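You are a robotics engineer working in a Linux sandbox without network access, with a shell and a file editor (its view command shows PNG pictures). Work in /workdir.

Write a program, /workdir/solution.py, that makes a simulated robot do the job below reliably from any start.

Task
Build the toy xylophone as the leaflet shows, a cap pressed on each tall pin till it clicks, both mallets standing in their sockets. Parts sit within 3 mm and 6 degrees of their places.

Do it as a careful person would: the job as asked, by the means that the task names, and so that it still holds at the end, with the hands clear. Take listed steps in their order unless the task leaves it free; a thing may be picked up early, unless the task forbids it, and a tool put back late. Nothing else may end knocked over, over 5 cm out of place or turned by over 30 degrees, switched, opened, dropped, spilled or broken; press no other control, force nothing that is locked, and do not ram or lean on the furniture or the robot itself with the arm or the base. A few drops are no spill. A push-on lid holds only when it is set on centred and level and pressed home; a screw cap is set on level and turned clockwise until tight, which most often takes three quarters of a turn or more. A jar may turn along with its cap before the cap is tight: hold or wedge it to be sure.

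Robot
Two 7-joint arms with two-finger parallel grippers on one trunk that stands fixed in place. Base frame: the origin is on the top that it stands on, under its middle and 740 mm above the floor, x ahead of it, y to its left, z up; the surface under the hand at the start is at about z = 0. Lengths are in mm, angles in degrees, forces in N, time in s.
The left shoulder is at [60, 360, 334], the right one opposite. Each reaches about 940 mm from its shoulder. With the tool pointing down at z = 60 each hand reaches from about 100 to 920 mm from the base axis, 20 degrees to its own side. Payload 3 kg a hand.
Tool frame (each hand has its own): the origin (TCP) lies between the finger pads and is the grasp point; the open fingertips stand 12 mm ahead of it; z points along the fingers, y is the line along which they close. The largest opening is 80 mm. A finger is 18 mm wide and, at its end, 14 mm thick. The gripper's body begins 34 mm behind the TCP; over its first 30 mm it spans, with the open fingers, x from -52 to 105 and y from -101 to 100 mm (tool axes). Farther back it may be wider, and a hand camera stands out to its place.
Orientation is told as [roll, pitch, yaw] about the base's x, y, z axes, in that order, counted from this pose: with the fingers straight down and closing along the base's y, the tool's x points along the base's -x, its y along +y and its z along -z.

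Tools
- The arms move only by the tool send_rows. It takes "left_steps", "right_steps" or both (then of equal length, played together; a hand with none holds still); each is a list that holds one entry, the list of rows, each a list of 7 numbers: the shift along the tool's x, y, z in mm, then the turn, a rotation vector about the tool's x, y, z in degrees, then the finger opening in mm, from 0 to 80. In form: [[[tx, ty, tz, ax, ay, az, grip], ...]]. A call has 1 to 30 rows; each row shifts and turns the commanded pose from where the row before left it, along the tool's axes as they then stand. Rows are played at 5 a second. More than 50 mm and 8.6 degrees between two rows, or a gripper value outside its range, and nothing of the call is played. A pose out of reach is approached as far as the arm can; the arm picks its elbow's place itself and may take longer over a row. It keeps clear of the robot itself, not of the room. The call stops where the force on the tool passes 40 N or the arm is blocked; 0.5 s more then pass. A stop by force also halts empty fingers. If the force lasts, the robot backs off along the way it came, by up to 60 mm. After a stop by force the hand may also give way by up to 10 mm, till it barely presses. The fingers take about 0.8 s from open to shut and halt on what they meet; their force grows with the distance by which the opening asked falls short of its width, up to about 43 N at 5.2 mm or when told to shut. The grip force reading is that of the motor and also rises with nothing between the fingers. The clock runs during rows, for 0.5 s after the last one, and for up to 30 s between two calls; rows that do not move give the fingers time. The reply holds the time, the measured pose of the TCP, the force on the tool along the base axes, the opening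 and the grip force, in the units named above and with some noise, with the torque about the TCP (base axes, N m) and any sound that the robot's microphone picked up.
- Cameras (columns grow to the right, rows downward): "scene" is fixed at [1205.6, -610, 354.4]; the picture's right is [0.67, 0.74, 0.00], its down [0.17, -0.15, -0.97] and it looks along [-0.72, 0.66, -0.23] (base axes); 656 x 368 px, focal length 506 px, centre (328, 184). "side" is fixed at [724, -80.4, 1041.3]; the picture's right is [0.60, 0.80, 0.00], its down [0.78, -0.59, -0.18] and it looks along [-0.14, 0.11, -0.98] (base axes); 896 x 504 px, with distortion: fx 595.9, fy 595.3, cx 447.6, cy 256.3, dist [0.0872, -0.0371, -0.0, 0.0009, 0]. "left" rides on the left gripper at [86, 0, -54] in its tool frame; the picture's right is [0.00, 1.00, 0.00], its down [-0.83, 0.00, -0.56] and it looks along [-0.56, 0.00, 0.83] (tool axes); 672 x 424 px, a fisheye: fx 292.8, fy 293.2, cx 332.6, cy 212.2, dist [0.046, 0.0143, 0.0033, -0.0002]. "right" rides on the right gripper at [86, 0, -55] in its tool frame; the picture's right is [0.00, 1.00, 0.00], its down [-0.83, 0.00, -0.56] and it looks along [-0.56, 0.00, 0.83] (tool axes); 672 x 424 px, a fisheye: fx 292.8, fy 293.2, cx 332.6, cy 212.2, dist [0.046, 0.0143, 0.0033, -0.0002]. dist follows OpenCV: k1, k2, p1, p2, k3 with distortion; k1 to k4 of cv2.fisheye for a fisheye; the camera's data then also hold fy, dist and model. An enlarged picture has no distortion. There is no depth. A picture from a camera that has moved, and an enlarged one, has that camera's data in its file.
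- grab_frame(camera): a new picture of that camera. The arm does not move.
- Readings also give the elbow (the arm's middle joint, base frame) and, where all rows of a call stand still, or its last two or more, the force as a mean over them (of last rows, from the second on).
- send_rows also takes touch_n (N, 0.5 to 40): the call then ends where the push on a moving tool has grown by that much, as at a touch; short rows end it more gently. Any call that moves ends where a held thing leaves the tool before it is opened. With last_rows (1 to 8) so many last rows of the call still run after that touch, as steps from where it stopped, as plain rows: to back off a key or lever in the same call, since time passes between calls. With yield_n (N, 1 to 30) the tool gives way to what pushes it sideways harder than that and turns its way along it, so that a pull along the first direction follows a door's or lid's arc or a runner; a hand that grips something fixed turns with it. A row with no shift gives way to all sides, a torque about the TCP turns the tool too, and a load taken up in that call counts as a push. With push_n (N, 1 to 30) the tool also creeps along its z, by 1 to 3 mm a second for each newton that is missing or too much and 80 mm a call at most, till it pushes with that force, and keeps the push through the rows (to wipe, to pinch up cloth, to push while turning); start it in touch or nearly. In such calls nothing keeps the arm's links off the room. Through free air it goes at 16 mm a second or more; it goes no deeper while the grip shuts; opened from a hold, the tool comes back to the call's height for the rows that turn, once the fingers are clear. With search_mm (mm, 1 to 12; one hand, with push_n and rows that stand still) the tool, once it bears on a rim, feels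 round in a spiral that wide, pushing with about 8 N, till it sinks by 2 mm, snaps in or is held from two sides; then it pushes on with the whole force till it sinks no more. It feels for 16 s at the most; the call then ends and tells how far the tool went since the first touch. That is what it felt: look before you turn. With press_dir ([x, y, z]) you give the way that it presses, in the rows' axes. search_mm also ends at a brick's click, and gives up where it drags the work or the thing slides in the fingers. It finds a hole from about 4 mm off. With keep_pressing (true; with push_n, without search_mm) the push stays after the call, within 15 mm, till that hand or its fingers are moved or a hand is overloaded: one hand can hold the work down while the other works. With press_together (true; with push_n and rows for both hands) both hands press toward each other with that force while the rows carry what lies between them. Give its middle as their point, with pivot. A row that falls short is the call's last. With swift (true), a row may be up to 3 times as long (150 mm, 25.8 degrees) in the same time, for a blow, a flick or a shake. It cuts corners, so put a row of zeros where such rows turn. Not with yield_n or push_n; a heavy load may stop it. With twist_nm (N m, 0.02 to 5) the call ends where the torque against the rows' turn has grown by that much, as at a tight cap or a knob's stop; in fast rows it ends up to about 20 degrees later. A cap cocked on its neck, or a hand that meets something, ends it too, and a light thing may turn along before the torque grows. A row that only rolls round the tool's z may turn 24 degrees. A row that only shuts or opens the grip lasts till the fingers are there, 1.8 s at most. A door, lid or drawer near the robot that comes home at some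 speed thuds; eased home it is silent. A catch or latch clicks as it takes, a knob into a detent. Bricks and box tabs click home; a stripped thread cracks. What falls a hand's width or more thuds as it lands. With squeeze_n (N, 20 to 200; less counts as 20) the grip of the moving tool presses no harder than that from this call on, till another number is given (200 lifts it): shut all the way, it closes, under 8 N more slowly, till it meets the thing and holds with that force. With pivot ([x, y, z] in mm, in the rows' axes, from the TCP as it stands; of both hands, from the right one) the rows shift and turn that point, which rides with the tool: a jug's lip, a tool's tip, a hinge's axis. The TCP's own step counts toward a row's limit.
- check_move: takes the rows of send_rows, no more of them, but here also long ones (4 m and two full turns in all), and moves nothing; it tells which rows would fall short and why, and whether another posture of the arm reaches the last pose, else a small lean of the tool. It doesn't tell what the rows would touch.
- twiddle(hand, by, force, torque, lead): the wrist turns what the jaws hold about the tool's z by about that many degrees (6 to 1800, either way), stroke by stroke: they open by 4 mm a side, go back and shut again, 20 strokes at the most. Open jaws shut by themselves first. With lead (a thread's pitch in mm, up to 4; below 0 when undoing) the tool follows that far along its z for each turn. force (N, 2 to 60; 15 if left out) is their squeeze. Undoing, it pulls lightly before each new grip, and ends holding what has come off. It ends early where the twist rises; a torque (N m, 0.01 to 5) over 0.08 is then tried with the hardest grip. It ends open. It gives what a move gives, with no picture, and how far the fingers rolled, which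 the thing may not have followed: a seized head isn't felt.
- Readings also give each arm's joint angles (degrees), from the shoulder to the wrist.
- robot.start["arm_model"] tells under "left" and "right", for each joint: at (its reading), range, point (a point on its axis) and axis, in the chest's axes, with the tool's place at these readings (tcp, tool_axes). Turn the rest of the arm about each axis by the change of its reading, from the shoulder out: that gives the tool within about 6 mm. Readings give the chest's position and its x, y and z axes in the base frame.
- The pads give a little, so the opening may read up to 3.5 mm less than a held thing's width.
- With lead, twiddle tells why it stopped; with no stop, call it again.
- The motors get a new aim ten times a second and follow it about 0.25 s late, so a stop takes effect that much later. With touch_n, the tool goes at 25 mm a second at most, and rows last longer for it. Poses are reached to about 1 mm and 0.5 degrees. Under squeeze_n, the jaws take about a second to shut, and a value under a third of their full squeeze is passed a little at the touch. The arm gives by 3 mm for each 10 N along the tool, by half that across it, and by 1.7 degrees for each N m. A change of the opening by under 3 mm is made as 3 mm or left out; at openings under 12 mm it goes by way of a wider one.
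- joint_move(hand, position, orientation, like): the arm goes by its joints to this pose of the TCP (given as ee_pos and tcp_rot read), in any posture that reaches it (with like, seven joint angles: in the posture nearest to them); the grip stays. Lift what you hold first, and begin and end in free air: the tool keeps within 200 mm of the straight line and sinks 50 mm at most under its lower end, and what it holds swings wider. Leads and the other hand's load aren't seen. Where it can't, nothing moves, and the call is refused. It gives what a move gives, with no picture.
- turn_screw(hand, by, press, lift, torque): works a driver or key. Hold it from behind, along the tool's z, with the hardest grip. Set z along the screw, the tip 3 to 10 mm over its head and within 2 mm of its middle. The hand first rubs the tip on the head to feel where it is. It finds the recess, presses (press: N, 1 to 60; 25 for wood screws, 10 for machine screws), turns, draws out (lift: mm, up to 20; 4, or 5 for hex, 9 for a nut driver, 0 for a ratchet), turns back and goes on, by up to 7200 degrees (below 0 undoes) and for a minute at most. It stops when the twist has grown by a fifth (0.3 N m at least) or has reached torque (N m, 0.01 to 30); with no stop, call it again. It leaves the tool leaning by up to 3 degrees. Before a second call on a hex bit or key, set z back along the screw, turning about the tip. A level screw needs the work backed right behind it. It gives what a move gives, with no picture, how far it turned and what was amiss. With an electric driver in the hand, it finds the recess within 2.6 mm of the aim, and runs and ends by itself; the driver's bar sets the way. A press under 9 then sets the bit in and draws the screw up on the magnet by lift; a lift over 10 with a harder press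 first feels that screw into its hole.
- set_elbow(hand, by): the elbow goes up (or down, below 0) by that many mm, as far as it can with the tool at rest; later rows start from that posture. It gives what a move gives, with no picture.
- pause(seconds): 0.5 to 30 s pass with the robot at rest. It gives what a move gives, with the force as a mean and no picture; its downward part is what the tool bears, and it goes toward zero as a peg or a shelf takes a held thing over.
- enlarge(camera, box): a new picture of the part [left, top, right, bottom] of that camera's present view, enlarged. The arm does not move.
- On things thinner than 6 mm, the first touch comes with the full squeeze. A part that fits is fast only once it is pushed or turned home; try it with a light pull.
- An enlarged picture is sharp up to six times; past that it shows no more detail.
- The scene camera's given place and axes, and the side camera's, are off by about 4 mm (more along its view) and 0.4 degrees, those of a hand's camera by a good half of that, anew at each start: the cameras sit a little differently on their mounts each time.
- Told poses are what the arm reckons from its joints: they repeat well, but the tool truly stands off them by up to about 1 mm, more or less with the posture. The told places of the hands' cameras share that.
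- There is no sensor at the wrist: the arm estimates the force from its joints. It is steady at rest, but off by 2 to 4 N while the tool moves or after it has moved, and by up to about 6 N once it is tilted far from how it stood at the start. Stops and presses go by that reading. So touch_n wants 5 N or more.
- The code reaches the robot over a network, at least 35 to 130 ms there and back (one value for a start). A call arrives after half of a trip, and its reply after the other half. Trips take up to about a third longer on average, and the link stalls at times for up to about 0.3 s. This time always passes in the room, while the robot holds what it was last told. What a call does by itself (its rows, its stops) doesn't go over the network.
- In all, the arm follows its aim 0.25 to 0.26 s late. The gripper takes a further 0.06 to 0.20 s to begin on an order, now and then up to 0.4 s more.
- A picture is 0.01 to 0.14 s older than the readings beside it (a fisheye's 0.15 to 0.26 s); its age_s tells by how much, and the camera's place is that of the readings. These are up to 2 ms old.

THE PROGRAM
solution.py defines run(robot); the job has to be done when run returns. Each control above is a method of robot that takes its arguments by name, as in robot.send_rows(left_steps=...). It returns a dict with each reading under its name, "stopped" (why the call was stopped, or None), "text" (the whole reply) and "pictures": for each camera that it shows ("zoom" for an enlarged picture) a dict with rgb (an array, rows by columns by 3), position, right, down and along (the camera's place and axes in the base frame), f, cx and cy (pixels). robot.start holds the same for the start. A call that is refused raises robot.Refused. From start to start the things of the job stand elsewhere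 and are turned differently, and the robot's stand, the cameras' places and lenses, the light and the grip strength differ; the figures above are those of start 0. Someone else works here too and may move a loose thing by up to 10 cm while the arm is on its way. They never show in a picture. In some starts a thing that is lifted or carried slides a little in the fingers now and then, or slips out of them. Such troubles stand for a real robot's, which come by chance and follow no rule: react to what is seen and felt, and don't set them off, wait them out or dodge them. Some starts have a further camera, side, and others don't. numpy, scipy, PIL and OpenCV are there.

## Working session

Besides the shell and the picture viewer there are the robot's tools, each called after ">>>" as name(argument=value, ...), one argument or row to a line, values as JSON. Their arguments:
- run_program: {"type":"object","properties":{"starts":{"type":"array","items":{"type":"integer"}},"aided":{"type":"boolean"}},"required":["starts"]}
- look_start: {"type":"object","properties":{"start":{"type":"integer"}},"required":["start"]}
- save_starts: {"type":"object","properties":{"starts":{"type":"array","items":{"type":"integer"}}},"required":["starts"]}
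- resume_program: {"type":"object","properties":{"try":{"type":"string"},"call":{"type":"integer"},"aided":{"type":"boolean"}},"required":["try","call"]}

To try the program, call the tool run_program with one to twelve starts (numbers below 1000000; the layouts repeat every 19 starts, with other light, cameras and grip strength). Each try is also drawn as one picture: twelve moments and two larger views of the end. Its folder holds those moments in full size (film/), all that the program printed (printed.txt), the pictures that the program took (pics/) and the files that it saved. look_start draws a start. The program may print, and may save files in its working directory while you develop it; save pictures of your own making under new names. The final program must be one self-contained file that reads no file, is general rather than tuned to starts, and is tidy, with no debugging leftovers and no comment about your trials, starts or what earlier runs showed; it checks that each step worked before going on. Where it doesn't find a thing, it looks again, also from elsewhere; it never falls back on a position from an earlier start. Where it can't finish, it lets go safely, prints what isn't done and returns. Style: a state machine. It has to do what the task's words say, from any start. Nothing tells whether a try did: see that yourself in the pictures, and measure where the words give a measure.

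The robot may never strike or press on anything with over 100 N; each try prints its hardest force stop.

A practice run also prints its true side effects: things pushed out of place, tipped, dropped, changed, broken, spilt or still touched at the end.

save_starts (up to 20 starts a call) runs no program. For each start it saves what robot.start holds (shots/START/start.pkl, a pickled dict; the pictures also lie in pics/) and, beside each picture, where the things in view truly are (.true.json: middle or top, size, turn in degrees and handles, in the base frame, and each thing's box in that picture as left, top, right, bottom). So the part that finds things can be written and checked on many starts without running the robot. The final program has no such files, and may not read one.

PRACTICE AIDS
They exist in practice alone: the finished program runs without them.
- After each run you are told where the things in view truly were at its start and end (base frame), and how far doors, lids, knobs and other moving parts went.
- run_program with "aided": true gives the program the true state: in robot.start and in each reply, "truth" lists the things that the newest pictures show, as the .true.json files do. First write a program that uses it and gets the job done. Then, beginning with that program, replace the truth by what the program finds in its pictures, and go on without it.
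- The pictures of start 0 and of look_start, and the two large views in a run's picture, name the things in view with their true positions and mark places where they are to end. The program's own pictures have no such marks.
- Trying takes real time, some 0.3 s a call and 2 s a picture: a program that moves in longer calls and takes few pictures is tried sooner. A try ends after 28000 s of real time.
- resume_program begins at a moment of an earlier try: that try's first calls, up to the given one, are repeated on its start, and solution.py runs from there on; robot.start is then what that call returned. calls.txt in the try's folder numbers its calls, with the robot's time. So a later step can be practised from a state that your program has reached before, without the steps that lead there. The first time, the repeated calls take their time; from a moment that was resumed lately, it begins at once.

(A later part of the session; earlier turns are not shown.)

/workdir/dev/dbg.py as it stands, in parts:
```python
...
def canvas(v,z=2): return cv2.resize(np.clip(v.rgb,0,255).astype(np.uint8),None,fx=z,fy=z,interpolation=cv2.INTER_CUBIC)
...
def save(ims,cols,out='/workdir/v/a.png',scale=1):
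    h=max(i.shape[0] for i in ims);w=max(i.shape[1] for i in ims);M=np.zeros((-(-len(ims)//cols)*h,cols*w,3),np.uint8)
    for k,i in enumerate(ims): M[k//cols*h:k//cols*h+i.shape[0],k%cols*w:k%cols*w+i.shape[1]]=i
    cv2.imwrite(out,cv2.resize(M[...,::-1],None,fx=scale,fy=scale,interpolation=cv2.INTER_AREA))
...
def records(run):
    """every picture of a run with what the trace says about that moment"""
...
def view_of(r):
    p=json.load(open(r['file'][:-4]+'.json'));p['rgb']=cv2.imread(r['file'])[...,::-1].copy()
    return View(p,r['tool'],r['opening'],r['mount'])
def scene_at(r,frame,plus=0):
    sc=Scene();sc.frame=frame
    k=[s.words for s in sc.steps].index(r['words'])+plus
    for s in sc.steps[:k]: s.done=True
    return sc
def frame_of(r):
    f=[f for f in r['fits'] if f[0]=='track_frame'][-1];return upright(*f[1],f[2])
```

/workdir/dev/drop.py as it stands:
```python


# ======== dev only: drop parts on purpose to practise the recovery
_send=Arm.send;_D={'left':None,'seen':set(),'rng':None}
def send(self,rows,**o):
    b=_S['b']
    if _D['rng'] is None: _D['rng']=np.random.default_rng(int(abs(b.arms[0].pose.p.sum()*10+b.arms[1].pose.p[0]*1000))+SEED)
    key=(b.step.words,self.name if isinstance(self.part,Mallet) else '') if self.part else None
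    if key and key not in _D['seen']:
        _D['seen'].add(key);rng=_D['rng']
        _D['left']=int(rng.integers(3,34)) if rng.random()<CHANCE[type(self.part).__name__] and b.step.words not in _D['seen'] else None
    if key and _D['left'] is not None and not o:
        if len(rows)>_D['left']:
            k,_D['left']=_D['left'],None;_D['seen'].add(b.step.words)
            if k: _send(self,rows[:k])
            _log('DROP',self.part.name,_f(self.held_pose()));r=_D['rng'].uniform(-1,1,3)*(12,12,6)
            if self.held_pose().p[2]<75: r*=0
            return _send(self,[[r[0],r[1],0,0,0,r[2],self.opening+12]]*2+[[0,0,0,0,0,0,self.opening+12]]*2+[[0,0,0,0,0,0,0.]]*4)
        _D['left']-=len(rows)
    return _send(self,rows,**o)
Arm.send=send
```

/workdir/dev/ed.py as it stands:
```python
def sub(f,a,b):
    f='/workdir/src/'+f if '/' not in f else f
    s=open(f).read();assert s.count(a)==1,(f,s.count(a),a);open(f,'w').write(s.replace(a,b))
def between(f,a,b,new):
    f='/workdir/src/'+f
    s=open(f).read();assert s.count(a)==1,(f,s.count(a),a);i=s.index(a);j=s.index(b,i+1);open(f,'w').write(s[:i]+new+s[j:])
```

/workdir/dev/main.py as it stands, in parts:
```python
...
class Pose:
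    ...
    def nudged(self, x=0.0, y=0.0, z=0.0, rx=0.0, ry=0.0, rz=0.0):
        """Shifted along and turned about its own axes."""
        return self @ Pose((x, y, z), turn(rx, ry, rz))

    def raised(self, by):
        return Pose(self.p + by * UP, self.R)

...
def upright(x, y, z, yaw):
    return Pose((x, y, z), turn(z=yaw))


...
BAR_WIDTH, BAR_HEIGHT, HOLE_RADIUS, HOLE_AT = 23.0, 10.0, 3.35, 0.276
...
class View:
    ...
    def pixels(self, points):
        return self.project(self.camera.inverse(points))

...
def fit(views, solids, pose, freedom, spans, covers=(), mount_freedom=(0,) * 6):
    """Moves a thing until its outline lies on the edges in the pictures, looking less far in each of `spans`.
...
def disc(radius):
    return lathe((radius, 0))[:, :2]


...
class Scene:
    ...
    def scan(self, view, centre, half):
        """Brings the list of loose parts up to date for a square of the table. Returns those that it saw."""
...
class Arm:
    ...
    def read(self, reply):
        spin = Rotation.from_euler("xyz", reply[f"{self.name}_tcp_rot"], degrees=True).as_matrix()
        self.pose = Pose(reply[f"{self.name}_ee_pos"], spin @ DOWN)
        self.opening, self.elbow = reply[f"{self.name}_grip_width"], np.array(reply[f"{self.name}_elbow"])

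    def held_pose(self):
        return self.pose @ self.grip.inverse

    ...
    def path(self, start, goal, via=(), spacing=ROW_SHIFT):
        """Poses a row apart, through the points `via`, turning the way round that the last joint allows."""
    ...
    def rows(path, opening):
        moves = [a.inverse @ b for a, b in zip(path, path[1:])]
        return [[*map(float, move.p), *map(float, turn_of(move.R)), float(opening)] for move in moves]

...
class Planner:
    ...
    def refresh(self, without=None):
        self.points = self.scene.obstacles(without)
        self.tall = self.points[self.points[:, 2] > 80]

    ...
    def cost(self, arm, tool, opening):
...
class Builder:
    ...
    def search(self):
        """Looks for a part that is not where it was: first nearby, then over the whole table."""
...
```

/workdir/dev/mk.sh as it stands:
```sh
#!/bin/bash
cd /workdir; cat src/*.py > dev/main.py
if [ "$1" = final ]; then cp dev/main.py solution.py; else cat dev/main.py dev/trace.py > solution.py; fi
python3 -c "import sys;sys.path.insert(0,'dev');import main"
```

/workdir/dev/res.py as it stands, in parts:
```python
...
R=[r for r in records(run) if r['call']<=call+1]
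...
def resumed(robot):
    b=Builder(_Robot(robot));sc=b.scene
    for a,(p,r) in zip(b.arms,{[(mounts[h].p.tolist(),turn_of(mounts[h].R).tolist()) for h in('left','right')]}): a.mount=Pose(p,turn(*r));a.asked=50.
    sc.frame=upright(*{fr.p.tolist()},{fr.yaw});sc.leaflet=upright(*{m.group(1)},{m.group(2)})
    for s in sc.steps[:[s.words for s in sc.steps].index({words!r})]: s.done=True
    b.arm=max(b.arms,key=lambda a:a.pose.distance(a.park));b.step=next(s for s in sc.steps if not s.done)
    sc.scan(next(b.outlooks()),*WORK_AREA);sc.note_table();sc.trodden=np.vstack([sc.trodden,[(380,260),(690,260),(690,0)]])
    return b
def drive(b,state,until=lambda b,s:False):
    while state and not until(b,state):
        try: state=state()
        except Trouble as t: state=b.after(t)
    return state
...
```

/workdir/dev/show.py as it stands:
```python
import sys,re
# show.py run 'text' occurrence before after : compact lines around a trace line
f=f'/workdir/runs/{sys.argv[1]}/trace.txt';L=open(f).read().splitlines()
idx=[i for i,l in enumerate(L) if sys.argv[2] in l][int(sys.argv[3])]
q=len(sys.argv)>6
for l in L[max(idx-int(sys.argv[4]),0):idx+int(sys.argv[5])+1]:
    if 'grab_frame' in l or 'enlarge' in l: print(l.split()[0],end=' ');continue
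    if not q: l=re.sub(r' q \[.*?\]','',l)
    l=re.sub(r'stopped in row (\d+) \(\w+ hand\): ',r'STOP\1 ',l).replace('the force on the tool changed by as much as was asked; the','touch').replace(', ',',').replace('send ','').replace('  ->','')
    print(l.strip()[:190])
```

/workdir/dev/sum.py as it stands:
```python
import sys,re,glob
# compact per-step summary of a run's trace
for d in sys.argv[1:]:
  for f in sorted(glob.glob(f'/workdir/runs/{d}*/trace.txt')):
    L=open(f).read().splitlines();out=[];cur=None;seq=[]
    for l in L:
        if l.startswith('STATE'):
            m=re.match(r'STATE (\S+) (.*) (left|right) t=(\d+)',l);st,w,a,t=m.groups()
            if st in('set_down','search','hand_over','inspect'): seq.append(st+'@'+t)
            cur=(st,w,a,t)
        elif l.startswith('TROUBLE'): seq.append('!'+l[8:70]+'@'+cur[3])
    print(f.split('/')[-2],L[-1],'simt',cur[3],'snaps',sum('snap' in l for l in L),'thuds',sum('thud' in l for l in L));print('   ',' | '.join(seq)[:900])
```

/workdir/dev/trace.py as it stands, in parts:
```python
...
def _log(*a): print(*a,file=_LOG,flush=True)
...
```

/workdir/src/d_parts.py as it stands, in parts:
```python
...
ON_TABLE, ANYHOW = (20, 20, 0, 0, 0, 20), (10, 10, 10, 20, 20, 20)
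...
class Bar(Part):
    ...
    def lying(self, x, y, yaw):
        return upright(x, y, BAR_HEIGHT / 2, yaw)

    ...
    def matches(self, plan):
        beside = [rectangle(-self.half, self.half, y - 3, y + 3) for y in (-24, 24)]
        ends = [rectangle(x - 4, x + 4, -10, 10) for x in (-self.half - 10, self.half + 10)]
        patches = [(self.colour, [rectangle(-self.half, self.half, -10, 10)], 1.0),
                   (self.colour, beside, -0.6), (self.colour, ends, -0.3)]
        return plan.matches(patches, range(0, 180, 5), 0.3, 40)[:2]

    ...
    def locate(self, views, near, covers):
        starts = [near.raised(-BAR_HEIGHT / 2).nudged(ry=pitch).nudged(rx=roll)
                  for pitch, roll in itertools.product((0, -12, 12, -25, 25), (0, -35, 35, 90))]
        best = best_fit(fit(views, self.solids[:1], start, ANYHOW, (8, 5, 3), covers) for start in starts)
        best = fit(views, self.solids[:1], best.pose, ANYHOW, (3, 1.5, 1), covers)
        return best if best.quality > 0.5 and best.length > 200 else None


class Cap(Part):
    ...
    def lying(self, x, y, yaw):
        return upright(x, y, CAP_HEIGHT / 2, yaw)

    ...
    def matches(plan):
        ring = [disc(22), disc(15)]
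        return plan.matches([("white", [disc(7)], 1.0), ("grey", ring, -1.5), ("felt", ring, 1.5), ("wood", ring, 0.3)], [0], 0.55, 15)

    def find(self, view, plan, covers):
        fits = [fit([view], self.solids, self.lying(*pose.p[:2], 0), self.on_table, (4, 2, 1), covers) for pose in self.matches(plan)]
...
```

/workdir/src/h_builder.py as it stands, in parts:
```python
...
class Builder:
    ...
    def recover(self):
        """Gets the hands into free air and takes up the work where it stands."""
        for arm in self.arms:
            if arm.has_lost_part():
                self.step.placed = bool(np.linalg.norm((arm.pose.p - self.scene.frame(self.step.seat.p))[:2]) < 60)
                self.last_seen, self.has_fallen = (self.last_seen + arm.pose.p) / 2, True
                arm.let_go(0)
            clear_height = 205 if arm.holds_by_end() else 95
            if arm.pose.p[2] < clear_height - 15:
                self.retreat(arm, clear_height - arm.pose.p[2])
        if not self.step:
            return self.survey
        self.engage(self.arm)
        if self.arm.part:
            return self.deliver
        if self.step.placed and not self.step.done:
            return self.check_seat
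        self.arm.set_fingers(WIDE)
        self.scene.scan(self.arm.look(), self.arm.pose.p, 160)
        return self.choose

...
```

```bash
cd /workdir; python3 dev/show.py 026_start44 'TROUBLE the mallet is no longer in the left' 0 32 3 | cut -c1-210; echo; python3 dev/show.py 026_start50 'TROUBLE the mallet is no longer in the left' 0 12 2 | cut -c1-210; echo;  python3 dev/show.py 026_start3 'TROUBLE the purple bar does not' 0 14 22 | cut -c1-210
```

```text
LOOSE [('[602.2,-99.8,51.3] y69.3 t20.2',[0.12,0.32,0.94],'D')] 2
STATE choose a mallet in socket 1 right t=1138 cpu=178
way left cost 1.2 [475.5,280.3,14.0] y0.1 t3.4 open 24.0 grip [82.0,0.0,4.9] y-0.0 t0.0
STATE examine a mallet in socket 1 right t=1138 cpu=178
#927 r 22 [601.5,-99.6,186.8] [-0.1,0.2,-34.4] w 79.9 F [-0.8,-1.4,-0.2]
#928 #930 r 8 [602.4,-99.6,186.5] [0.0,-0.2,15.4] w 79.9 F [-1.4,-0.3,-0.8]
#931 #933 r 8 [602.2,-100.2,185.8] [0.0,0.2,65.7] w 79.9 F [-0.9,-0.3,-0.2]
#934 #936 r 8 [602.0,-99.3,187.1] [-0.1,-0.1,115.8] w 79.9 F [-0.7,-0.3,-0.2]
#937 LOOSE [('[602.4,-99.9,50.8] y69.7 t21.8',[0.12,0.35,0.93],'E')] 2
STATE choose a mallet in socket 1 right t=1165 cpu=184
#939 r 20 [379.9,-619.5,450.3] [0.0,-0.2,-30.0] w 79.9 F [-0.4,0.1,-0.2]
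#941 l 22 [627.5,-27.9,109.8] [0.3,-21.6,-110.6] w 49.8 F [-0.6,0.2,0.3]
#942 set_ l 0 {'hand': 'left','by': 150} -> [628.4,-27.2,110.8] [0.4,-21.8,-110.6] w 49.8 F [-1.4,0.8,-0.1]
way left cost 2.9 [629.4,-26.8,24.8] y69.7 t21.8 open 24.0 grip [82.0,0.0,4.9] y-0.0 t0.0
STATE aim a mallet in socket 1 left t=1182 cpu=185
#943 #945 l 2 [629.2,-26.5,109.7] [0.3,-21.7,-110.6] w 49.8 F [-1.4,0.4,0.2]
way left cost 0.7 [629.4,-26.8,24.8] y69.7 t21.8 open 24.0 grip [82.0,0.0,4.9] y-0.0 t0.0
STATE grasp a mallet in socket 1 left t=1184 cpu=185
#946 l 4 [629.5,-27.0,52.6] [0.3,-21.7,-110.1] w 23.8 F [-1.4,0.3,0.7]
#947 fit grasp [601.2,-100.4,52.6] y69.7 t21.8 d [-1.48,0.92,1.32] [0.0,0.0,0.0] n186 s0.90 f0.90 b0.86
#948 l 2 [628.3,-27.6,44.5] [0.1,-22.2,-110.0] w 23.8 F [-0.4,1.6,1.2]
#949 l 2 [628.2,-27.3,42.7] [0.4,-21.7,-110.6] w 23.8 F [-0.6,-0.6,1.4]
#950 l 2 [628.4,-27.3,40.2] [0.3,-21.7,-110.1] w 23.8 F [-0.3,1.0,1.7]
#951 l 5 {'touch_n': 7} -> [628.0,-28.1,27.2] [0.2,-22.1,-110.4] w 23.8 F [-0.8,0.7,0.9]
#952 l 2 [628.2,-27.7,27.1] [0.2,-22.0,-110.4] w 10.6 F [-0.6,0.7,1.0]
#953 l 3 [627.9,-27.2,42.1] [0.2,-22.0,-110.4] w 0.0 F [0.1,-0.5,-0.6] STOP3 the held thing left the tool; the commanded pose is now the measured one
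TROUBLE the mallet is no longer in the left hand
STATE recover a mallet in socket 1 left t=1192 cpu=185
#954 l 2 [627.9,-27.1,42.2] [0.2,-22.0,-110.4] w 0.0 F [0.1,-0.5,-1.1]
#955 l 3 [627.9,-27.5,56.7] [0.2,-22.0,-110.4] w 0.0 F [-0.2,1.3,0.5]

#782 l 2 [438.3,354.5,29.7] [0.0,-3.4,-161.4] w 24.1 F [0.0,1.4,0.7]
#783 l 2 [439.3,354.1,27.7] [0.0,-3.4,-161.9] w 24.1 F [2.0,0.1,3.4]
#784 l 2 [438.3,354.6,27.7] [0.0,-3.4,-161.9] w 24.1 F [0.3,-0.8,2.4]
#785 l 2 [438.9,355.5,28.8] [0.0,-3.4,-161.4] w 24.1 F [0.4,-1.4,-0.5]
#786 l 2 [438.3,354.6,27.8] [0.0,-3.4,-161.4] w 24.1 F [-0.2,-0.3,0.1]
#787 l 5 {'touch_n': 7} -> [438.7,354.6,14.4] [-0.1,-3.4,-162.0] w 24.1 F [-1.4,-0.5,1.3]
#788 l 2 [438.6,354.6,14.4] [0.0,-3.4,-161.9] w 10.7 F [-1.3,-0.6,1.7]
#789 l 3 [438.5,354.6,29.2] [0.0,-3.4,-162.0] w 10.7 F [0.5,-0.2,-0.8]
#790 l 3 [438.8,354.4,84.7] [-0.1,-3.4,-162.0] w 10.7 F [-0.6,-0.3,0.0]
STATE deliver a mallet in socket 1 left t=940 cpu=159
STATE hand_over a mallet in socket 1 left t=940 cpu=160
#792 l 16 [461.9,286.8,102.6] [8.9,-10.2,-143.1] w 0.0 F [-1.0,0.0,-0.9] STOP5 the held thing left the tool; the commanded pose is now the measured one
TROUBLE the mallet is no longer in the left hand
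STATE recover a mallet in socket 1 left t=941 cpu=160
#793 l 2 [462.0,286.8,102.5] [8.9,-10.2,-143.2] w 0.0 F [-0.7,0.1,-0.4]

#516 LOOSE [('[425.7,91.2,12.3] y53.5 t11.6',[-0.06,0.19,0.98],'E')] 1
STATE choose the purple bar on its pins left t=580 cpu=107
#518 l 22 [425.1,93.0,107.2] [9.2,-6.8,-126.7] w 49.8 F [1.6,1.2,0.7]
#519 set_ l 0 {'hand': 'left','by': 150} -> [425.0,92.7,107.0] [9.2,-6.8,-126.7] w 49.8 F [0.9,0.4,1.4]
way left cost 1.5 [425.1,93.1,22.1] y53.5 t11.6 open 35.0 grip [0.0,0.0,10.0] y-0.0 t0.0
STATE aim the purple bar on its pins left t=594 cpu=108
#520 #522 l 2 [425.1,92.7,107.0] [9.1,-6.8,-126.7] w 49.8 F [0.9,0.4,1.4]
way left cost 0.2 [425.1,93.1,22.1] y53.5 t11.6 open 35.0 grip [0.0,0.0,10.0] y-0.0 t0.0
STATE grasp the purple bar on its pins left t=596 cpu=108
#523 l 4 [425.7,93.5,49.9] [9.6,-7.0,-126.3] w 34.8 F [1.0,0.1,0.4]
#524 fit grasp [426.8,91.1,15.4] y53.5 t11.6 d [0.22,-1.47,2.94] [0.0,0.0,0.0] n175 s0.19 f0.31 b0.12
TROUBLE the purple bar does not lie between the fingers as it should
STATE recover the purple bar on its pins left t=597 cpu=108
#525 l 3 [425.5,93.1,64.8] [9.7,-7.0,-126.2] w 34.8 F [2.3,-0.4,0.3]
#526 l 2 [425.4,94.0,94.9] [9.6,-7.0,-126.2] w 34.8 F [0.6,-1.4,1.2]
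#527 l 2 [425.4,93.9,94.8] [9.6,-7.0,-126.2] w 49.8 F [0.6,-1.3,1.1]
#528 STATE choose the purple bar on its pins left t=600 cpu=109
#530 l 3 [479.6,119.8,100.2] [0.1,-0.1,-126.1] w 49.8 F [-0.2,1.3,1.2]
way left cost 0.3 [478.9,120.5,15.0] y54.0 t0.0 open 35.0 grip [0.0,0.0,10.0] y-0.0 t0.0
STATE aim the purple bar on its pins left t=603 cpu=109
#531 #533 l 2 [478.3,119.8,100.5] [0.2,-0.1,-126.1] w 49.8 F [-1.1,0.4,1.2]
way left cost 0.2 [478.9,119.8,15.0] y54.0 t0.0 open 35.0 grip [0.0,0.0,10.0] y-0.0 t0.0
STATE grasp the purple bar on its pins left t=604 cpu=110
#534 l 4 [478.7,120.5,42.2] [-0.2,0.3,-126.0] w 34.8 F [-0.8,-0.3,0.4]
#535 fit grasp [478.2,120.6,5.0] y54.1 t0.0 d [0.26,1.05,0.0] [0.0,0.0,0.1] n175 s1.00 f0.89 b1.00
#536 l 2 [478.0,120.4,33.2] [0.0,-0.1,-126.0] w 34.8 F [-0.2,0.5,1.5]
#537 l 2 [478.7,120.3,30.7] [0.0,-0.1,-126.0] w 34.8 F [0.7,0.3,1.7]
#538 l 2 [478.5,120.4,29.1] [0.0,-0.1,-126.0] w 34.8 F [1.4,0.7,1.4]
#539 l 5 {'touch_n': 7} -> [478.2,120.8,14.7] [0.0,-0.2,-126.0] w 34.8 F [0.5,-0.5,1.0]
#540 l 2 [478.2,120.9,14.9] [-0.2,0.2,-125.6] w 22.2 F [-0.9,-0.3,1.9]
#541 l 3 [477.6,121.4,30.1] [-0.2,0.1,-125.6] w 22.2 F [-0.9,0.3,1.6]
```

```bash
cd /workdir/dev; cat > t34.py <<'E'
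from dbg import *
run=sys.argv[1];R=records(run);L=open(f'/workdir/runs/{run}/trace.txt').read().splitlines()
m=re.search(r'leaflet (\[.*?\]) y(\S+)',[l for l in L if l.startswith('    frame')][-1])
groups=[list(g) for k,g in itertools.groupby(R,lambda r:(r['state'],r['words'])) if k[0]=='search_fallen' and 'cap' in k[1]]
ims=[]
for g in groups[:2]:
    fr=frame_of([r for r in R if r['call']<g[0]['call'] and any(f[0]=='track_frame' for f in r['fits'])][-1])
    sc=scene_at(g[0],fr);sc.leaflet=upright(*ast.literal_eval(m.group(1)),float(m.group(2)))
    for r in g[:4]:
        v=view_of(r);seen=[p for p in sc.scan(v,r['tool'].p,220) if isinstance(p,Cap)];im=canvas(v,1)
        print(r['call'],[(p.pose.p[:2].round().tolist(),'%.2f %.2f'%((f:=fit([v],p.solids,p.pose,p.on_table,(1,))).support,f.fill)) for p in seen],sum(isinstance(p,Cap) for p in sc.loose))
        for p in seen: cv2.circle(im,tuple(v.pixels(p.pose.p).astype(int).tolist()),14,(0,255,0),1)
        ims.append(im)
save(ims[:6],2)
E
python3 t34.py 026_start50
```

```text
390 [([660.0, 94.0], '1.00 1.00'), ([617.0, 114.0], '1.00 1.00'), ([676.0, 134.0], '0.86 1.00'), ([571.0, 121.0], '0.94 1.00'), ([670.0, 52.0], '0.64 1.00'), ([584.0, 60.0], '0.94 1.00'), ([601.0, 155.0], '0.97 1.00')] 7
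393 [([661.0, 94.0], '0.86 1.00'), ([676.0, 134.0], '0.92 1.00'), ([669.0, 51.0], '0.78 1.00'), ([584.0, 60.0], '0.92 1.00'), ([572.0, 121.0], '1.00 1.00'), ([618.0, 115.0], '0.89 1.00'), ([602.0, 156.0], '0.92 1.00')] 7
396 [([676.0, 134.0], '0.83 1.00'), ([602.0, 155.0], '0.92 1.00'), ([572.0, 121.0], '0.89 1.00'), ([670.0, 51.0], '0.86 0.89'), ([660.0, 94.0], '0.89 0.94'), ([617.0, 114.0], '0.81 0.86'), ([584.0, 60.0], '0.72 1.00')] 7
399 [([676.0, 134.0], '0.94 1.00'), ([661.0, 94.0], '0.92 1.00'), ([670.0, 51.0], '0.89 1.00'), ([602.0, 156.0], '0.94 1.00'), ([572.0, 121.0], '0.92 1.00'), ([618.0, 114.0], '0.92 1.00'), ([584.0, 60.0], '0.97 1.00')] 7
539 [([660.0, 94.0], '0.78 1.00'), ([676.0, 134.0], '0.83 1.00'), ([619.0, 117.0], '0.89 1.00'), ([601.0, 156.0], '1.00 1.00')] 4
542 [([676.0, 134.0], '0.86 1.00'), ([661.0, 93.0], '0.47 1.00'), ([619.0, 117.0], '0.86 1.00'), ([602.0, 156.0], '1.00 1.00')] 4
545 [([676.0, 134.0], '0.97 0.92'), ([661.0, 94.0], '0.86 0.86'), ([601.0, 156.0], '0.92 0.94'), ([619.0, 117.0], '0.94 1.00')] 4
548 [([676.0, 134.0], '0.97 1.00'), ([601.0, 156.0], '0.83 1.00'), ([660.0, 94.0], '0.89 1.00'), ([618.0, 117.0], '0.92 0.89')] 4
```

View /workdir/v/a.png

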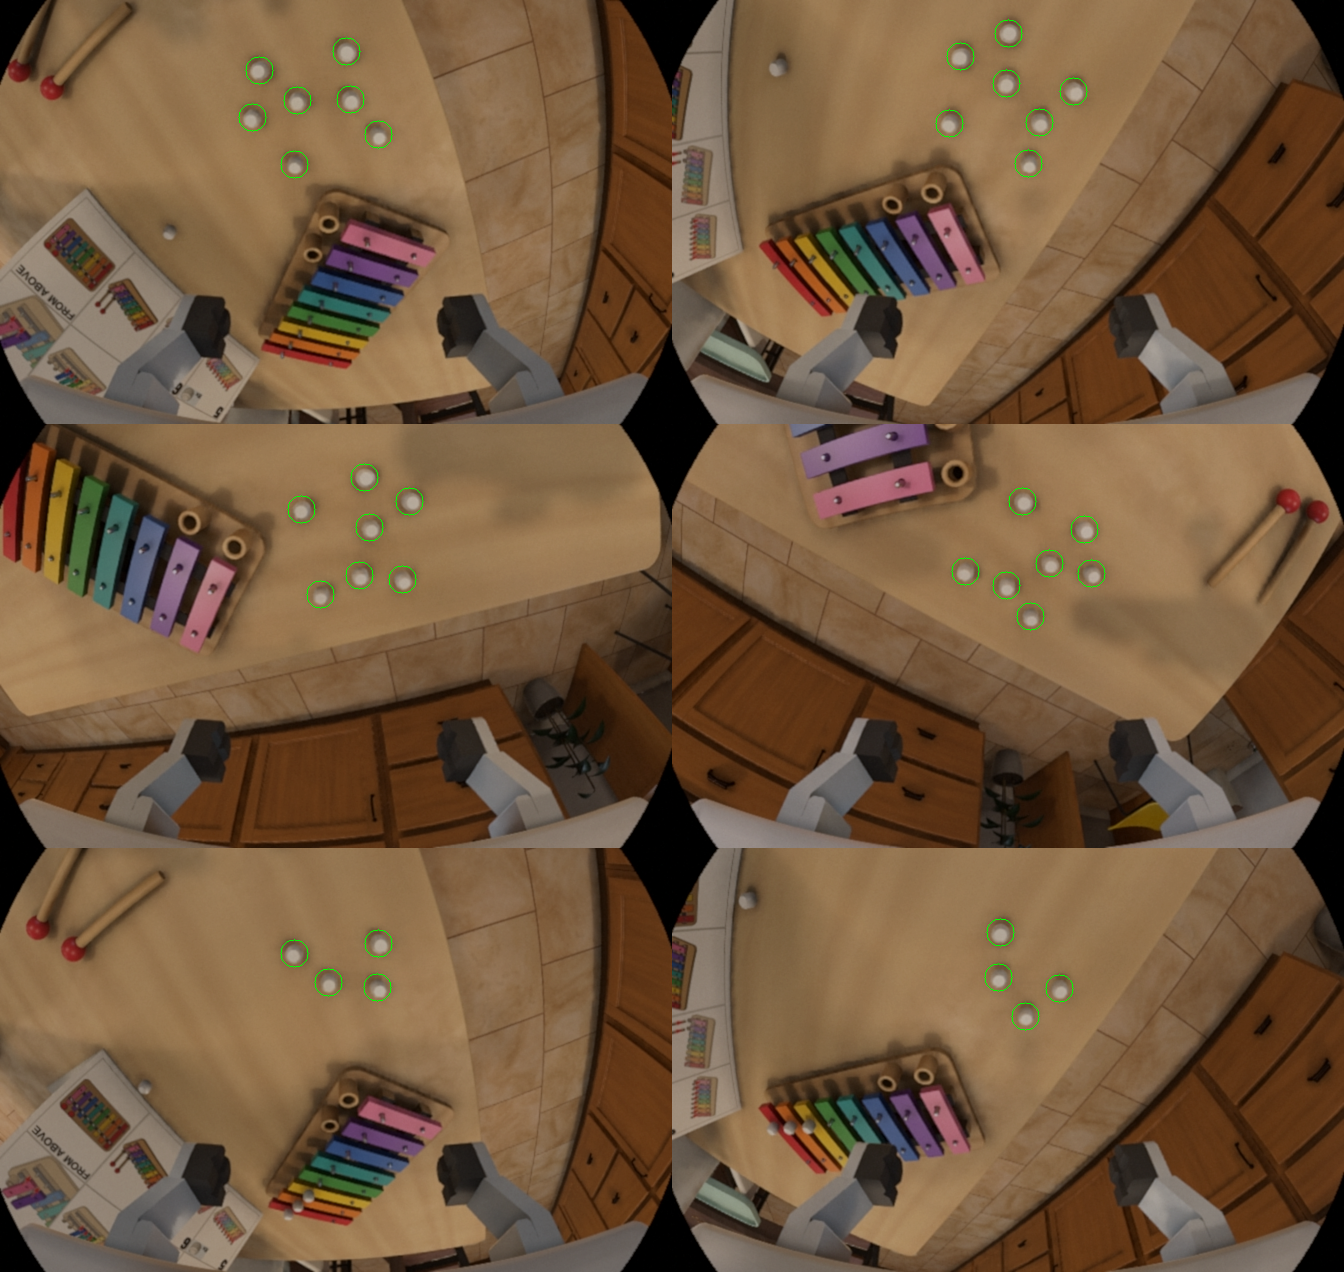

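```bash
cd /workdir; for f in runs/026*/trace.txt runs/022*/trace.txt; do grep -m1 "^    frame" $f | grep -o "('cap', \[[^]]*\]" | sed "s/('cap', //; s/\.0//g" | tr '\n' ' '; echo $f; done
```

```text
[333, 118] [387, 211] [333, 213] [319, 182] [292, 143] [357, 238] [224, -9] [358, 166] [-26, 18] [-44, 13] [-7, 16] [-15, 433] [-36, -79] [1, 430] [17, -4] [68, 440] runs/026_start3/trace.txt
[650, 74] [557, 78] [634, 116] [563, 120] [392, 81] [621, 153] [669, 119] [667, 194] [13, -4] runs/026_start44/trace.txt
[601, 151] [572, 117] [676, 129] [661, 89] [584, 55] [392, 53] [618, 110] [661, 49] [63, 271] [-42, 20] [-23, 32] runs/026_start50/trace.txt
[664, 99] [591, 37] [609, -13] [556, 28] [638, 57] [559, -19] [678, -16] [379, -22] [555, -376] [610, -346] runs/022_start42/trace.txt
[664, 56] [668, 205] [621, 159] [615, 123] [675, 107] [664, 170] [570, 121] [378, 61] [501, -238] runs/022_start43/trace.txt
[558, 78] [565, 119] [392, 81] [650, 74] [634, 116] [667, 194] [670, 119] [621, 153] [651, -249] [570, -238] runs/022_start44/trace.txt
[417, 141] [345, 194] [250, -33] [307, 118] [368, 128] [388, 217] [340, 96] [333, 152] [317, 391] [512, -211] runs/022_start45/trace.txt
[293, 8] [443, 161] [330, 171] [367, 150] [409, 189] [338, 111] [376, 211] [408, 127] [267, -75] runs/022_start46/trace.txt
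[658, 114] [678, 201] [615, 97] [586, 61] [574, 101] [405, 89] [650, 161] [591, 142] runs/022_start47/trace.txt
[657, 50] [668, 120] [627, 172] [557, 128] [654, 83] [620, 115] [422, 47] [555, 171] runs/022_start48/trace.txt
[404, -23] [678, 96] [560, 40] [604, 63] [598, 21] [646, 37] [655, -11] [642, -44] runs/022_start49/trace.txt
[572, 117] [602, 150] [661, 89] [676, 129] [662, 49] [618, 110] [584, 54] [393, 52] runs/022_start50/trace.txt
[266, 3] [354, 131] [341, 266] [324, 169] [370, 182] [357, 229] [295, 144] [414, 199] [505, -155] [618, 103] [530, -184] [452, -95] runs/022_start54/trace.txt
[404, 82] [576, 129] [680, 95] [613, 165] [572, 80] [677, 131] [658, 50] [557, 161] [133, -125] runs/022_start55/trace.txt
[331, 253] [338, 190] [301, 153] [418, 187] [269, 13] [353, 147] [323, 389] [343, 81] [387, 106] runs/022_start56/trace.txt
```

```bash
cd /workdir/dev; cat > e.py <<'E'
from ed import *
f='d_parts.py'
sub(f,'''        ring = [disc(22), disc(15)]
        return plan.matches([("white", [disc(7)], 1.0), ("grey", ring, -1.5), ("felt", ring, 1.5), ("wood", ring, 0.3)], [0], 0.55, 15)
''','''        ring = [disc(22), disc(15)]
        around = ("felt", ring, 1.5) if plan.height > 20 else ("wood", ring, 0.3)
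        return plan.matches([("white", [disc(7)], 1.0), ("grey", ring, -1.5), around], [0], 0.55, 15)
''')
sub(f,'''        best = fit(views, self.solids[:1], best.pose, ANYHOW, (3, 1.5, 1), covers)
''','''        best = fit(views, self.solids[:1], best.pose, ANYHOW, (3, 1.5, 1), covers)
        if best.pose.p[2] < BAR_HEIGHT / 2 + 1.3:
            best.pose = self.lying(*best.pose.p[:2], best.pose.yaw)
''')
sub('h_builder.py','self.last_seen, self.has_fallen = (self.last_seen + arm.pose.p) / 2, True','self.last_seen, self.has_fallen = arm.pose.p, True')
sub('/workdir/dev/drop.py',"""            if self.held_pose().p[2]<75: r*=0
""","""            if self.held_pose().p[2]<75: r*=0
            if not isinstance(self.part,Mallet) and self.pose.R[2,2]<-.95 and self.held_pose().p[2]>40:
                goal=self.pose.raised(20).nudged(ry=48) if isinstance(self.part,Cap) else self.pose.raised(45).nudged(rx=_D['rng'].choice([-1,1])*_D['rng'].uniform(25,60))
                b.planner.refresh()
                if b.planner.cost(self,goal,30)<10:
                    _send(self,self.rows(self.path(self.pose,self.pose.raised(goal.p[2]-self.pose.p[2])),0.)+self.rows(self.path(self.pose.raised(goal.p[2]-self.pose.p[2]),goal),0.));_log('DROP tilted');r*=0
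""")
E
python3 e.py; ./mk.sh; cat > x8.py <<'E'
SEED=2;CHANCE=dict(Bar=0,Cap=1,Mallet=0)
def run(robot):
    b=_S['b']=resumed(robot)
    drive(b,b.choose,lambda b,s:sum(x.done for x in b.scene.steps)>=16)
E
cat drop.py x8.py > x8b.py; python3 res.py 022_start55 "a cap on the red bar's tall pin" x8b.py
```

```text
resume 022_start55 295
```

>>> resume_program(
  try="022_start55",
  call=295,
)

```text
start 55: the program crashed; ended at 321 s after 1 calls; force stops 0; side effects: none; picture: runs/027_start55/film.png
truly, at the start (base frame, mm): xylophone frame middle [525.0, -109.0, 26.0], turned 8.0 degrees; red xylophone bar middle [450.0, 240.0, 5.0], turned -90.0 degrees; orange xylophone bar middle [450.0, 200.0, 5.0], turned -90.0 degrees; yellow xylophone bar middle [460.0, 160.0, 5.0], turned -90.0 degrees; green xylophone bar middle [460.0, 120.0, 5.0], turned -90.0 degrees; teal xylophone bar middle [635.0, 334.0, 5.0], turned -94.0 degrees; blue xylophone bar middle [644.0, 287.0, 5.0], turned -93.0 degrees; purple xylophone bar middle [605.0, 240.0, 5.0], turned -90.0 degrees; pink xylophone bar middle [585.0, 200.0, 5.0], turned -90.0 degrees; xylophone mallet middle [451.0, 280.0, 10.0], turned -90.0 degrees; xylophone mallet middle [461.0, 335.0, 10.0], turned -88.0 degrees; pin cap middle [575.0, 129.0, 8.0], turned -116.0 degrees; pin cap middle [551.0, 170.0, 8.0], turned -87.0 degrees; pin cap middle [658.0, 51.0, 8.0], turned -11.0 degrees; pin cap middle [607.0, 168.0, 8.0], turned -106.0 degrees; pin cap middle [571.0, 81.0, 8.0], turned -27.0 degrees
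truly, at the end (base frame, mm): xylophone frame middle [525.0, -109.0, 26.0], turned 8.0 degrees; red xylophone bar middle [396.0, -129.0, 35.0], turned -172.0 degrees; orange xylophone bar middle [433.0, -123.0, 35.0], turned -172.0 degrees; yellow xylophone bar middle [470.0, -118.0, 35.0], turned -172.0 degrees; green xylophone bar middle [507.0, -113.0, 35.0], turned -172.0 degrees; teal xylophone bar middle [543.0, -107.0, 35.0], turned -171.0 degrees; blue xylophone bar middle [580.0, -100.0, 35.0], turned -172.0 degrees; purple xylophone bar middle [616.0, -96.0, 35.0], turned -172.0 degrees; pink xylophone bar middle [653.0, -90.0, 35.0], turned -171.0 degrees; xylophone mallet middle [451.0, 280.0, 10.0], turned -90.0 degrees; xylophone mallet middle [461.0, 335.0, 10.0], turned -88.0 degrees; pin cap middle [575.0, 129.0, 8.0], turned -116.0 degrees; pin cap middle [551.0, 170.0, 8.0], turned -87.0 degrees; pin cap middle [658.0, 51.0, 8.0], turned -11.0 degrees; pin cap middle [607.0, 168.0, 8.0], turned -106.0 degrees; pin cap middle [571.0, 81.0, 8.0], turned -27.0 degrees
Traceback (most recent call last):
  File "solution.py", line 1994, in run
    b=_S['b']=resumed(robot)
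              ~~~~~~~^^^^^^^
  File "solution.py", line 1957, in resumed
    sc.scan(next(b.outlooks()),*WORK_AREA);sc.note_table();sc.trodden=np.vstack([sc.trodden,[(380,260),(690,260),(690,0)]])
            ~~~~^^^^^^^^^^^^^^
  File "solution.py", line 1415, in outlooks
    if self.travel(self.arm, pointing_down(*place)):
       ~~~~~~~~~~~^^^^^^^^^^^^^^^^^^^^^^^^^^^^^^^^^
  File "solution.py", line 1398, in travel
    arm.follow(path)
    ~~~~~~~~~~^^^^^^
  File "solution.py", line 1061, in follow
    stopped = self.send(self.rows(path, self.asked) + self.rest(rest))
  File "solution.py", line 1971, in send
    b=_S['b']
      ~~^^^^^
KeyError: 'b'
```

```bash
cd /workdir/dev; sed -i "s/    b=Builder(_Robot(robot));sc=b.scene/    b=_S['b']=Builder(_Robot(robot));sc=b.scene/" res.py; python3 res.py 022_start55 "a cap on the red bar's tall pin" x8b.py
```

```text
resume 022_start55 295
```

>>> resume_program(
  try="022_start55",
  call=295,
)

```text
start 55: the program ran to its end; ended at 1053 s after 625 calls; force stops 11, the hardest at 183 N; side effects: xylophone leaflet is still touched; picture: runs/028_start55/film.png
truly, at the start (base frame, mm): xylophone frame middle [525.0, -109.0, 26.0], turned 8.0 degrees; red xylophone bar middle [450.0, 240.0, 5.0], turned -90.0 degrees; orange xylophone bar middle [450.0, 200.0, 5.0], turned -90.0 degrees; yellow xylophone bar middle [460.0, 160.0, 5.0], turned -90.0 degrees; green xylophone bar middle [460.0, 120.0, 5.0], turned -90.0 degrees; teal xylophone bar middle [635.0, 334.0, 5.0], turned -94.0 degrees; blue xylophone bar middle [644.0, 287.0, 5.0], turned -93.0 degrees; purple xylophone bar middle [605.0, 240.0, 5.0], turned -90.0 degrees; pink xylophone bar middle [585.0, 200.0, 5.0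], turned -90.0 degrees; xylophone mallet middle [451.0, 280.0, 10.0], turned -90.0 degrees; xylophone mallet middle [461.0, 335.0, 10.0], turned -88.0 degrees; pin cap middle [575.0, 129.0, 8.0], turned -116.0 degrees; pin cap middle [551.0, 170.0, 8.0], turned -87.0 degrees; pin cap middle [658.0, 51.0, 8.0], turned -11.0 degrees; pin cap middle [607.0, 168.0, 8.0], turned -106.0 degrees; pin cap middle [571.0, 81.0, 8.0], turned -27.0 degrees
truly, at the end (base frame, mm): xylophone frame middle [524.0, -108.0, 26.0], turned 8.0 degrees; red xylophone bar middle [396.0, -127.0, 35.0], turned -172.0 degrees; orange xylophone bar middle [432.0, -121.0, 35.0], turned -172.0 degrees; yellow xylophone bar middle [469.0, -116.0, 35.0], turned -172.0 degrees; green xylophone bar middle [506.0, -112.0, 35.0], turned -172.0 degrees; teal xylophone bar middle [542.0, -106.0, 35.0], turned -172.0 degrees; blue xylophone bar middle [579.0, -100.0, 35.0], turned -172.0 degrees; purple xylophone bar middle [615.0, -95.0, 35.0], turned -172.0 degrees; pink xylophone bar middle [652.0, -90.0, 35.0], turned -172.0 degrees; xylophone mallet middle [451.0, 280.0, 10.0], turned -90.0 degrees; xylophone mallet middle [461.0, 335.0, 10.0], turned -88.0 degrees; pin cap middle [427.0, -83.0, 49.0], turned -120.0 degrees; pin cap middle [611.0, -66.0, 49.0], turned -82.0 degrees; pin cap middle [464.0, -80.0, 49.0], turned -78.0 degrees; pin cap middle [500.0, -75.0, 49.0], turned -126.0 degrees; pin cap middle [448.0, -102.0, 46.0], turned 79.0 degrees
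Trouble: the cap is no longer in the left hand
Trouble: no cap is to be made out where one seemed to be
Trouble: no cap is to be made out where one seemed to be
Trouble: the cap is no longer in the right hand
Trouble: the cap did not stay in its place
Trouble: the cap does not lie between the fingers as it should
Trouble: the cap is no longer in the left hand
Trouble: the cap is no longer in the left hand
Trouble: the cap is no longer in the left hand
Trouble: a finger touched something beside the cap
Trouble: no hand gets at the cap
Trouble: stopped in row 22 (left hand): the force on the tool passed its limit at 183 N (the readings are from after the stop); the commanded pose is now the measured one
Trouble: stopped in row 2 (left hand): the force on the tool passed its limit at 44 N (the readings are from after the stop); the commanded pose is now the measured one
Trouble: stopped in row 2 (left hand): the force on the tool passed its limit at 47 N (the readings are from after the stop); the commanded pose is now the measured one
Trouble: stopped in row 2 (left hand): the force on the tool passed its limit at 40 N (the readings are from after the stop); the commanded pose is now the measured one
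Trouble: stopped in row 2 (left hand): the force on the tool passed its limit at 44 N (the readings are from after the stop); the commanded pose is now the measured one
Trouble: stopped in row 2 (left hand): the force on the tool passed its limit at 56 N (the readings are from after the stop); the commanded pose is now the measured one
Trouble: stopped in row 2 (left hand): the force on the tool passed its limit at 43 N (the readings are from after the stop); the commanded pose is now the measured one
Trouble: stopped in row 2 (left hand): the force on the tool passed its limit at 40 N (the readings are from after the stop); the commanded pose is now the measured one
Trouble: stopped in row 2 (left hand): the force on the tool passed its limit at 47 N (the readings are from after the stop); the commanded pose is now the measured one
Trouble: stopped in row 2 (left hand): the force on the tool passed its limit at 60 N (the readings are from after the stop); the commanded pose is now the measured one
Trouble: stopped in row 2 (left hand): the force on the tool passed its limit at 49 N (the readings are from after the stop); the commanded pose is now the measured one
```

```bash
cd /workdir; python3 dev/sum.py 028; grep -E "DROP|LOOSE|TROUBLE|STATE (set_down|examine|search_f|level)" runs/028_start55/trace.txt | cut -c1-230 | head -64; n=$(grep -n "183 N" runs/028_start55/trace.txt | head -1 | cut -d: -f1); sed -n "$((n-22)),$((n+8))p" runs/028_start55/trace.txt | cut -c1-250
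```

```text
028_start55   #625 send r 2  -> [380.0, -620.2, 450.5] [0.1, 0.0, -29.9] w 80.0 F [0.2, -0.2, 2.4] q [-48, -27, 7, 128, 3, 79, -12]   simt 1051 snaps 7 thuds 1
    !the cap is no longer in the left hand@352 | !no cap is to be made out where one seemed to be@366 | !no cap is to be made out where one seemed to be@399 | !the cap is no longer in the right hand@497 | !the cap did not stay in its place@507 | !the cap does not lie between the fingers as it should@605 | !the cap is no longer in the left hand@750 | !the cap is no longer in the left hand@797 | set_down@838 | !the cap is no longer in the left hand@838 | !a finger touched something beside the cap@943 | !no hand gets at the cap@983 | search@987 | !stopped in row 22 (left hand): the force on the tool passed it@1008 | !stopped in row 2 (left hand): the force on the tool passed its@1018 | !stopped in row 2 (left hand): the force on the tool passed its@1021 | !stopped in row 2 (left hand): the force on the tool passed its@1024 | !stopped in row 2 (left hand): the force on the tool passed its@1027 |
TROUBLE the cap is no longer in the left hand
STATE search_fallen a cap on the red bar's tall pin left t=357 cpu=12
    LOOSE [('[288.3, 32.1, 22.6] y-107.5 t72.0', [-0.07, -0.95, 0.31], 'D'), ('[261.7, 32.2, 21.0] y-90.0 t75.1', [-0.0, -0.97, 0.26], 'D')] 10
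STATE examine a cap on the red bar's tall pin left t=366 cpu=23
TROUBLE no cap is to be made out where one seemed to be
STATE examine a cap on the red bar's tall pin right t=399 cpu=23
TROUBLE no cap is to be made out where one seemed to be
DROP cap [427.4, -84.5, 64.5] y-36.9 t0.1
DROP tilted
TROUBLE the cap is no longer in the right hand
TROUBLE the cap did not stay in its place
STATE search_fallen a cap on the orange bar's tall pin right t=524 cpu=46
    LOOSE [('[447.6, -103.5, 47.2] y52.3 t74.7', [0.69, 0.67, 0.26], 'D')] 7
STATE examine a cap on the orange bar's tall pin right t=536 cpu=50
    LOOSE [('[447.7, -103.4, 46.4] y37.9 t82.7', [-0.69, -0.71, -0.13], 'E')] 7
TROUBLE the cap does not lie between the fingers as it should
STATE examine a cap on the yellow bar's tall pin right t=610 cpu=69
    LOOSE [('[447.7, -103.4, 46.4] y37.9 t82.7', [-0.69, -0.71, -0.13], 'E'), ('[399.1, 7.4, 7.4] y-58.9 t89.6', [-0.53, 0.85, -0.01], 'E')] 6
DROP cap [538.1, -72.8, 60.6] y128.4 t0.3
TROUBLE the cap is no longer in the left hand
DROP cap [575.3, -71.2, 71.0] y128.6 t0.3
TROUBLE the cap is no longer in the left hand
STATE set_down a cap on the purple bar's tall pin left t=838 cpu=94
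DROP cap [411.9, 14.6, 70.8] y-88.5 t87.6
DROP tilted
TROUBLE the cap is no longer in the left hand
STATE search_fallen a cap on the purple bar's tall pin left t=855 cpu=100
    LOOSE [('[447.7, -103.4, 46.4] y37.9 t82.7', [-0.69, -0.71, -0.13], 'E')] 2
TROUBLE a finger touched something beside the cap
STATE examine a cap on the pink bar's tall pin left t=964 cpu=109
    LOOSE [('[447.2, -102.6, 45.6] y37.6 t80.0', [-0.69, -0.7, -0.17], 'E')] 1
TROUBLE no hand gets at the cap
TROUBLE stopped in row 22 (left hand): the force on the tool passed its limit at 183 N (the readings are from after the stop); the commanded pose is now the measured one
TROUBLE stopped in row 2 (left hand): the force on the tool passed its limit at 44 N (the readings are from after the stop); the commanded pose is now the measured one
TROUBLE stopped in row 2 (left hand): the force on the tool passed its limit at 47 N (the readings are from after the stop); the commanded pose is now the measured one
TROUBLE stopped in row 2 (left hand): the force on the tool passed its limit at 40 N (the readings are from after the stop); the commanded pose is now the measured one
TROUBLE stopped in row 2 (left hand): the force on the tool passed its limit at 44 N (the readings are from after the stop); the commanded pose is now the measured one
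TROUBLE stopped in row 2 (left hand): the force on the tool passed its limit at 56 N (the readings are from after the stop); the commanded pose is now the measured one
TROUBLE stopped in row 2 (left hand): the force on the tool passed its limit at 43 N (the readings are from after the stop); the commanded pose is now the measured one
TROUBLE stopped in row 2 (left hand): the force on the tool passed its limit at 40 N (the readings are from after the stop); the commanded pose is now the measured one
TROUBLE stopped in row 2 (left hand): the force on the tool passed its limit at 47 N (the readings are from after the stop); the commanded pose is now the measured one
TROUBLE stopped in row 2 (left hand): the force on the tool passed its limit at 60 N (the readings are from after the stop); the commanded pose is now the measured one
TROUBLE stopped in row 2 (left hand): the force on the tool passed its limit at 49 N (the readings are from after the stop); the commanded pose is now the measured one
  #559 enlarge right
    LOOSE [('[447.2, -102.6, 45.6] y37.6 t80.0', [-0.69, -0.7, -0.17], 'E')] 1
STATE choose a cap on the pink bar's tall pin right t=983 cpu=111
TROUBLE no hand gets at the cap
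STATE recover a cap on the pink bar's tall pin right t=983 cpu=112
  #560 send r 2  -> [449.9, -102.4, 152.0] [-0.2, -0.1, 123.4] w 50.0 F [1.3, -2.7, 3.5] q [-5, 6, 37, 144, -6, 32, -85]  
  #561 grab_frame right
STATE choose a cap on the pink bar's tall pin right t=987 cpu=112
    way left cost 61.0 [451.8, -102.1, 56.6] y45.9 t20.0 open 22.0 grip [-9.7, 0.2, -5.0] y179.0 t77.3
STATE search a cap on the pink bar's tall pin right t=987 cpu=112
  #563 send r 20  -> [449.0, -102.4, 220.5] [-0.1, 0.1, -26.7] w 80.0 F [0.9, 0.8, 2.3] q [-2, -5, 36, 142, 4, 43, 57]  
  #564 grab_frame right
  #566 send r 8  -> [448.8, -102.9, 219.7] [-0.1, 0.2, 23.8] w 80.0 F [-1.3, -0.6, 3.0] q [2, -5, 32, 142, 4, 43, 7]  
  #567 grab_frame right
  #569 send r 8  -> [449.0, -103.2, 219.5] [0.1, -0.2, 73.4] w 80.0 F [-0.3, 0.5, 3.8] q [5, -5, 29, 142, 4, 42, -43]  
  #570 grab_frame right
  #572 send r 8  -> [448.8, -102.9, 220.3] [-0.3, 0.0, 123.2] w 80.0 F [1.6, -0.6, 2.6] q [8, -5, 26, 142, 3, 42, -92]  
  #573 grab_frame right
  #575 send r 21  -> [380.7, -619.4, 452.5] [-0.4, 0.1, -30.0] w 80.0 F [0.2, -0.3, 3.8] q [-48, -27, 8, 128, 3, 79, -12]  
  #577 send l 17  -> [429.8, 269.4, 399.7] [-0.2, -0.3, -90.3] w 80.0 F [-1.5, 1.2, -0.2] q [24, -32, -8, 140, -4, 72, -72]  
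  #578 grab_frame left
STATE choose a cap on the pink bar's tall pin left t=1008 cpu=113
  #580 send l 25  -> [130.6, -117.5, 229.2] [0.4, 0.3, -14.3] w 50.0 F [-2.4, 0.5, 1.1] q [11, -8, 71, 138, 10, 46, 60] stopped in row 22 (left hand): the force on the tool passed its limit at 183 N (the readings are from after th 
TROUBLE stopped in row 22 (left hand): the force on the tool passed its limit at 183 N (the readings are from after the stop); the commanded pose is now the measured one
STATE recover a cap on the pink bar's tall pin left t=1016 cpu=115
  #581 send l 2  -> [130.9, -117.6, 229.4] [0.3, 0.2, -14.4] w 50.0 F [-2.7, 0.0, 0.7] q [11, -8, 71, 138, 10, 45, 60]  
  #582 grab_frame left
STATE choose a cap on the pink bar's tall pin left t=1018 cpu=115
  #584 send l 5  -> [131.0, -117.5, 228.2] [1.0, -0.1, -14.2] w 50.0 F [-1.3, 2.3, 3.8] q [10, -7, 71, 138, 9, 46, 61] stopped in row 2 (left hand): the force on the tool passed its limit at 44 N (the readings are from after the  
TROUBLE stopped in row 2 (left hand): the force on the tool passed its limit at 44 N (the readings are from after the stop); the commanded pose is now the measured one
STATE recover a cap on the pink bar's tall pin left t=1020 cpu=116
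```

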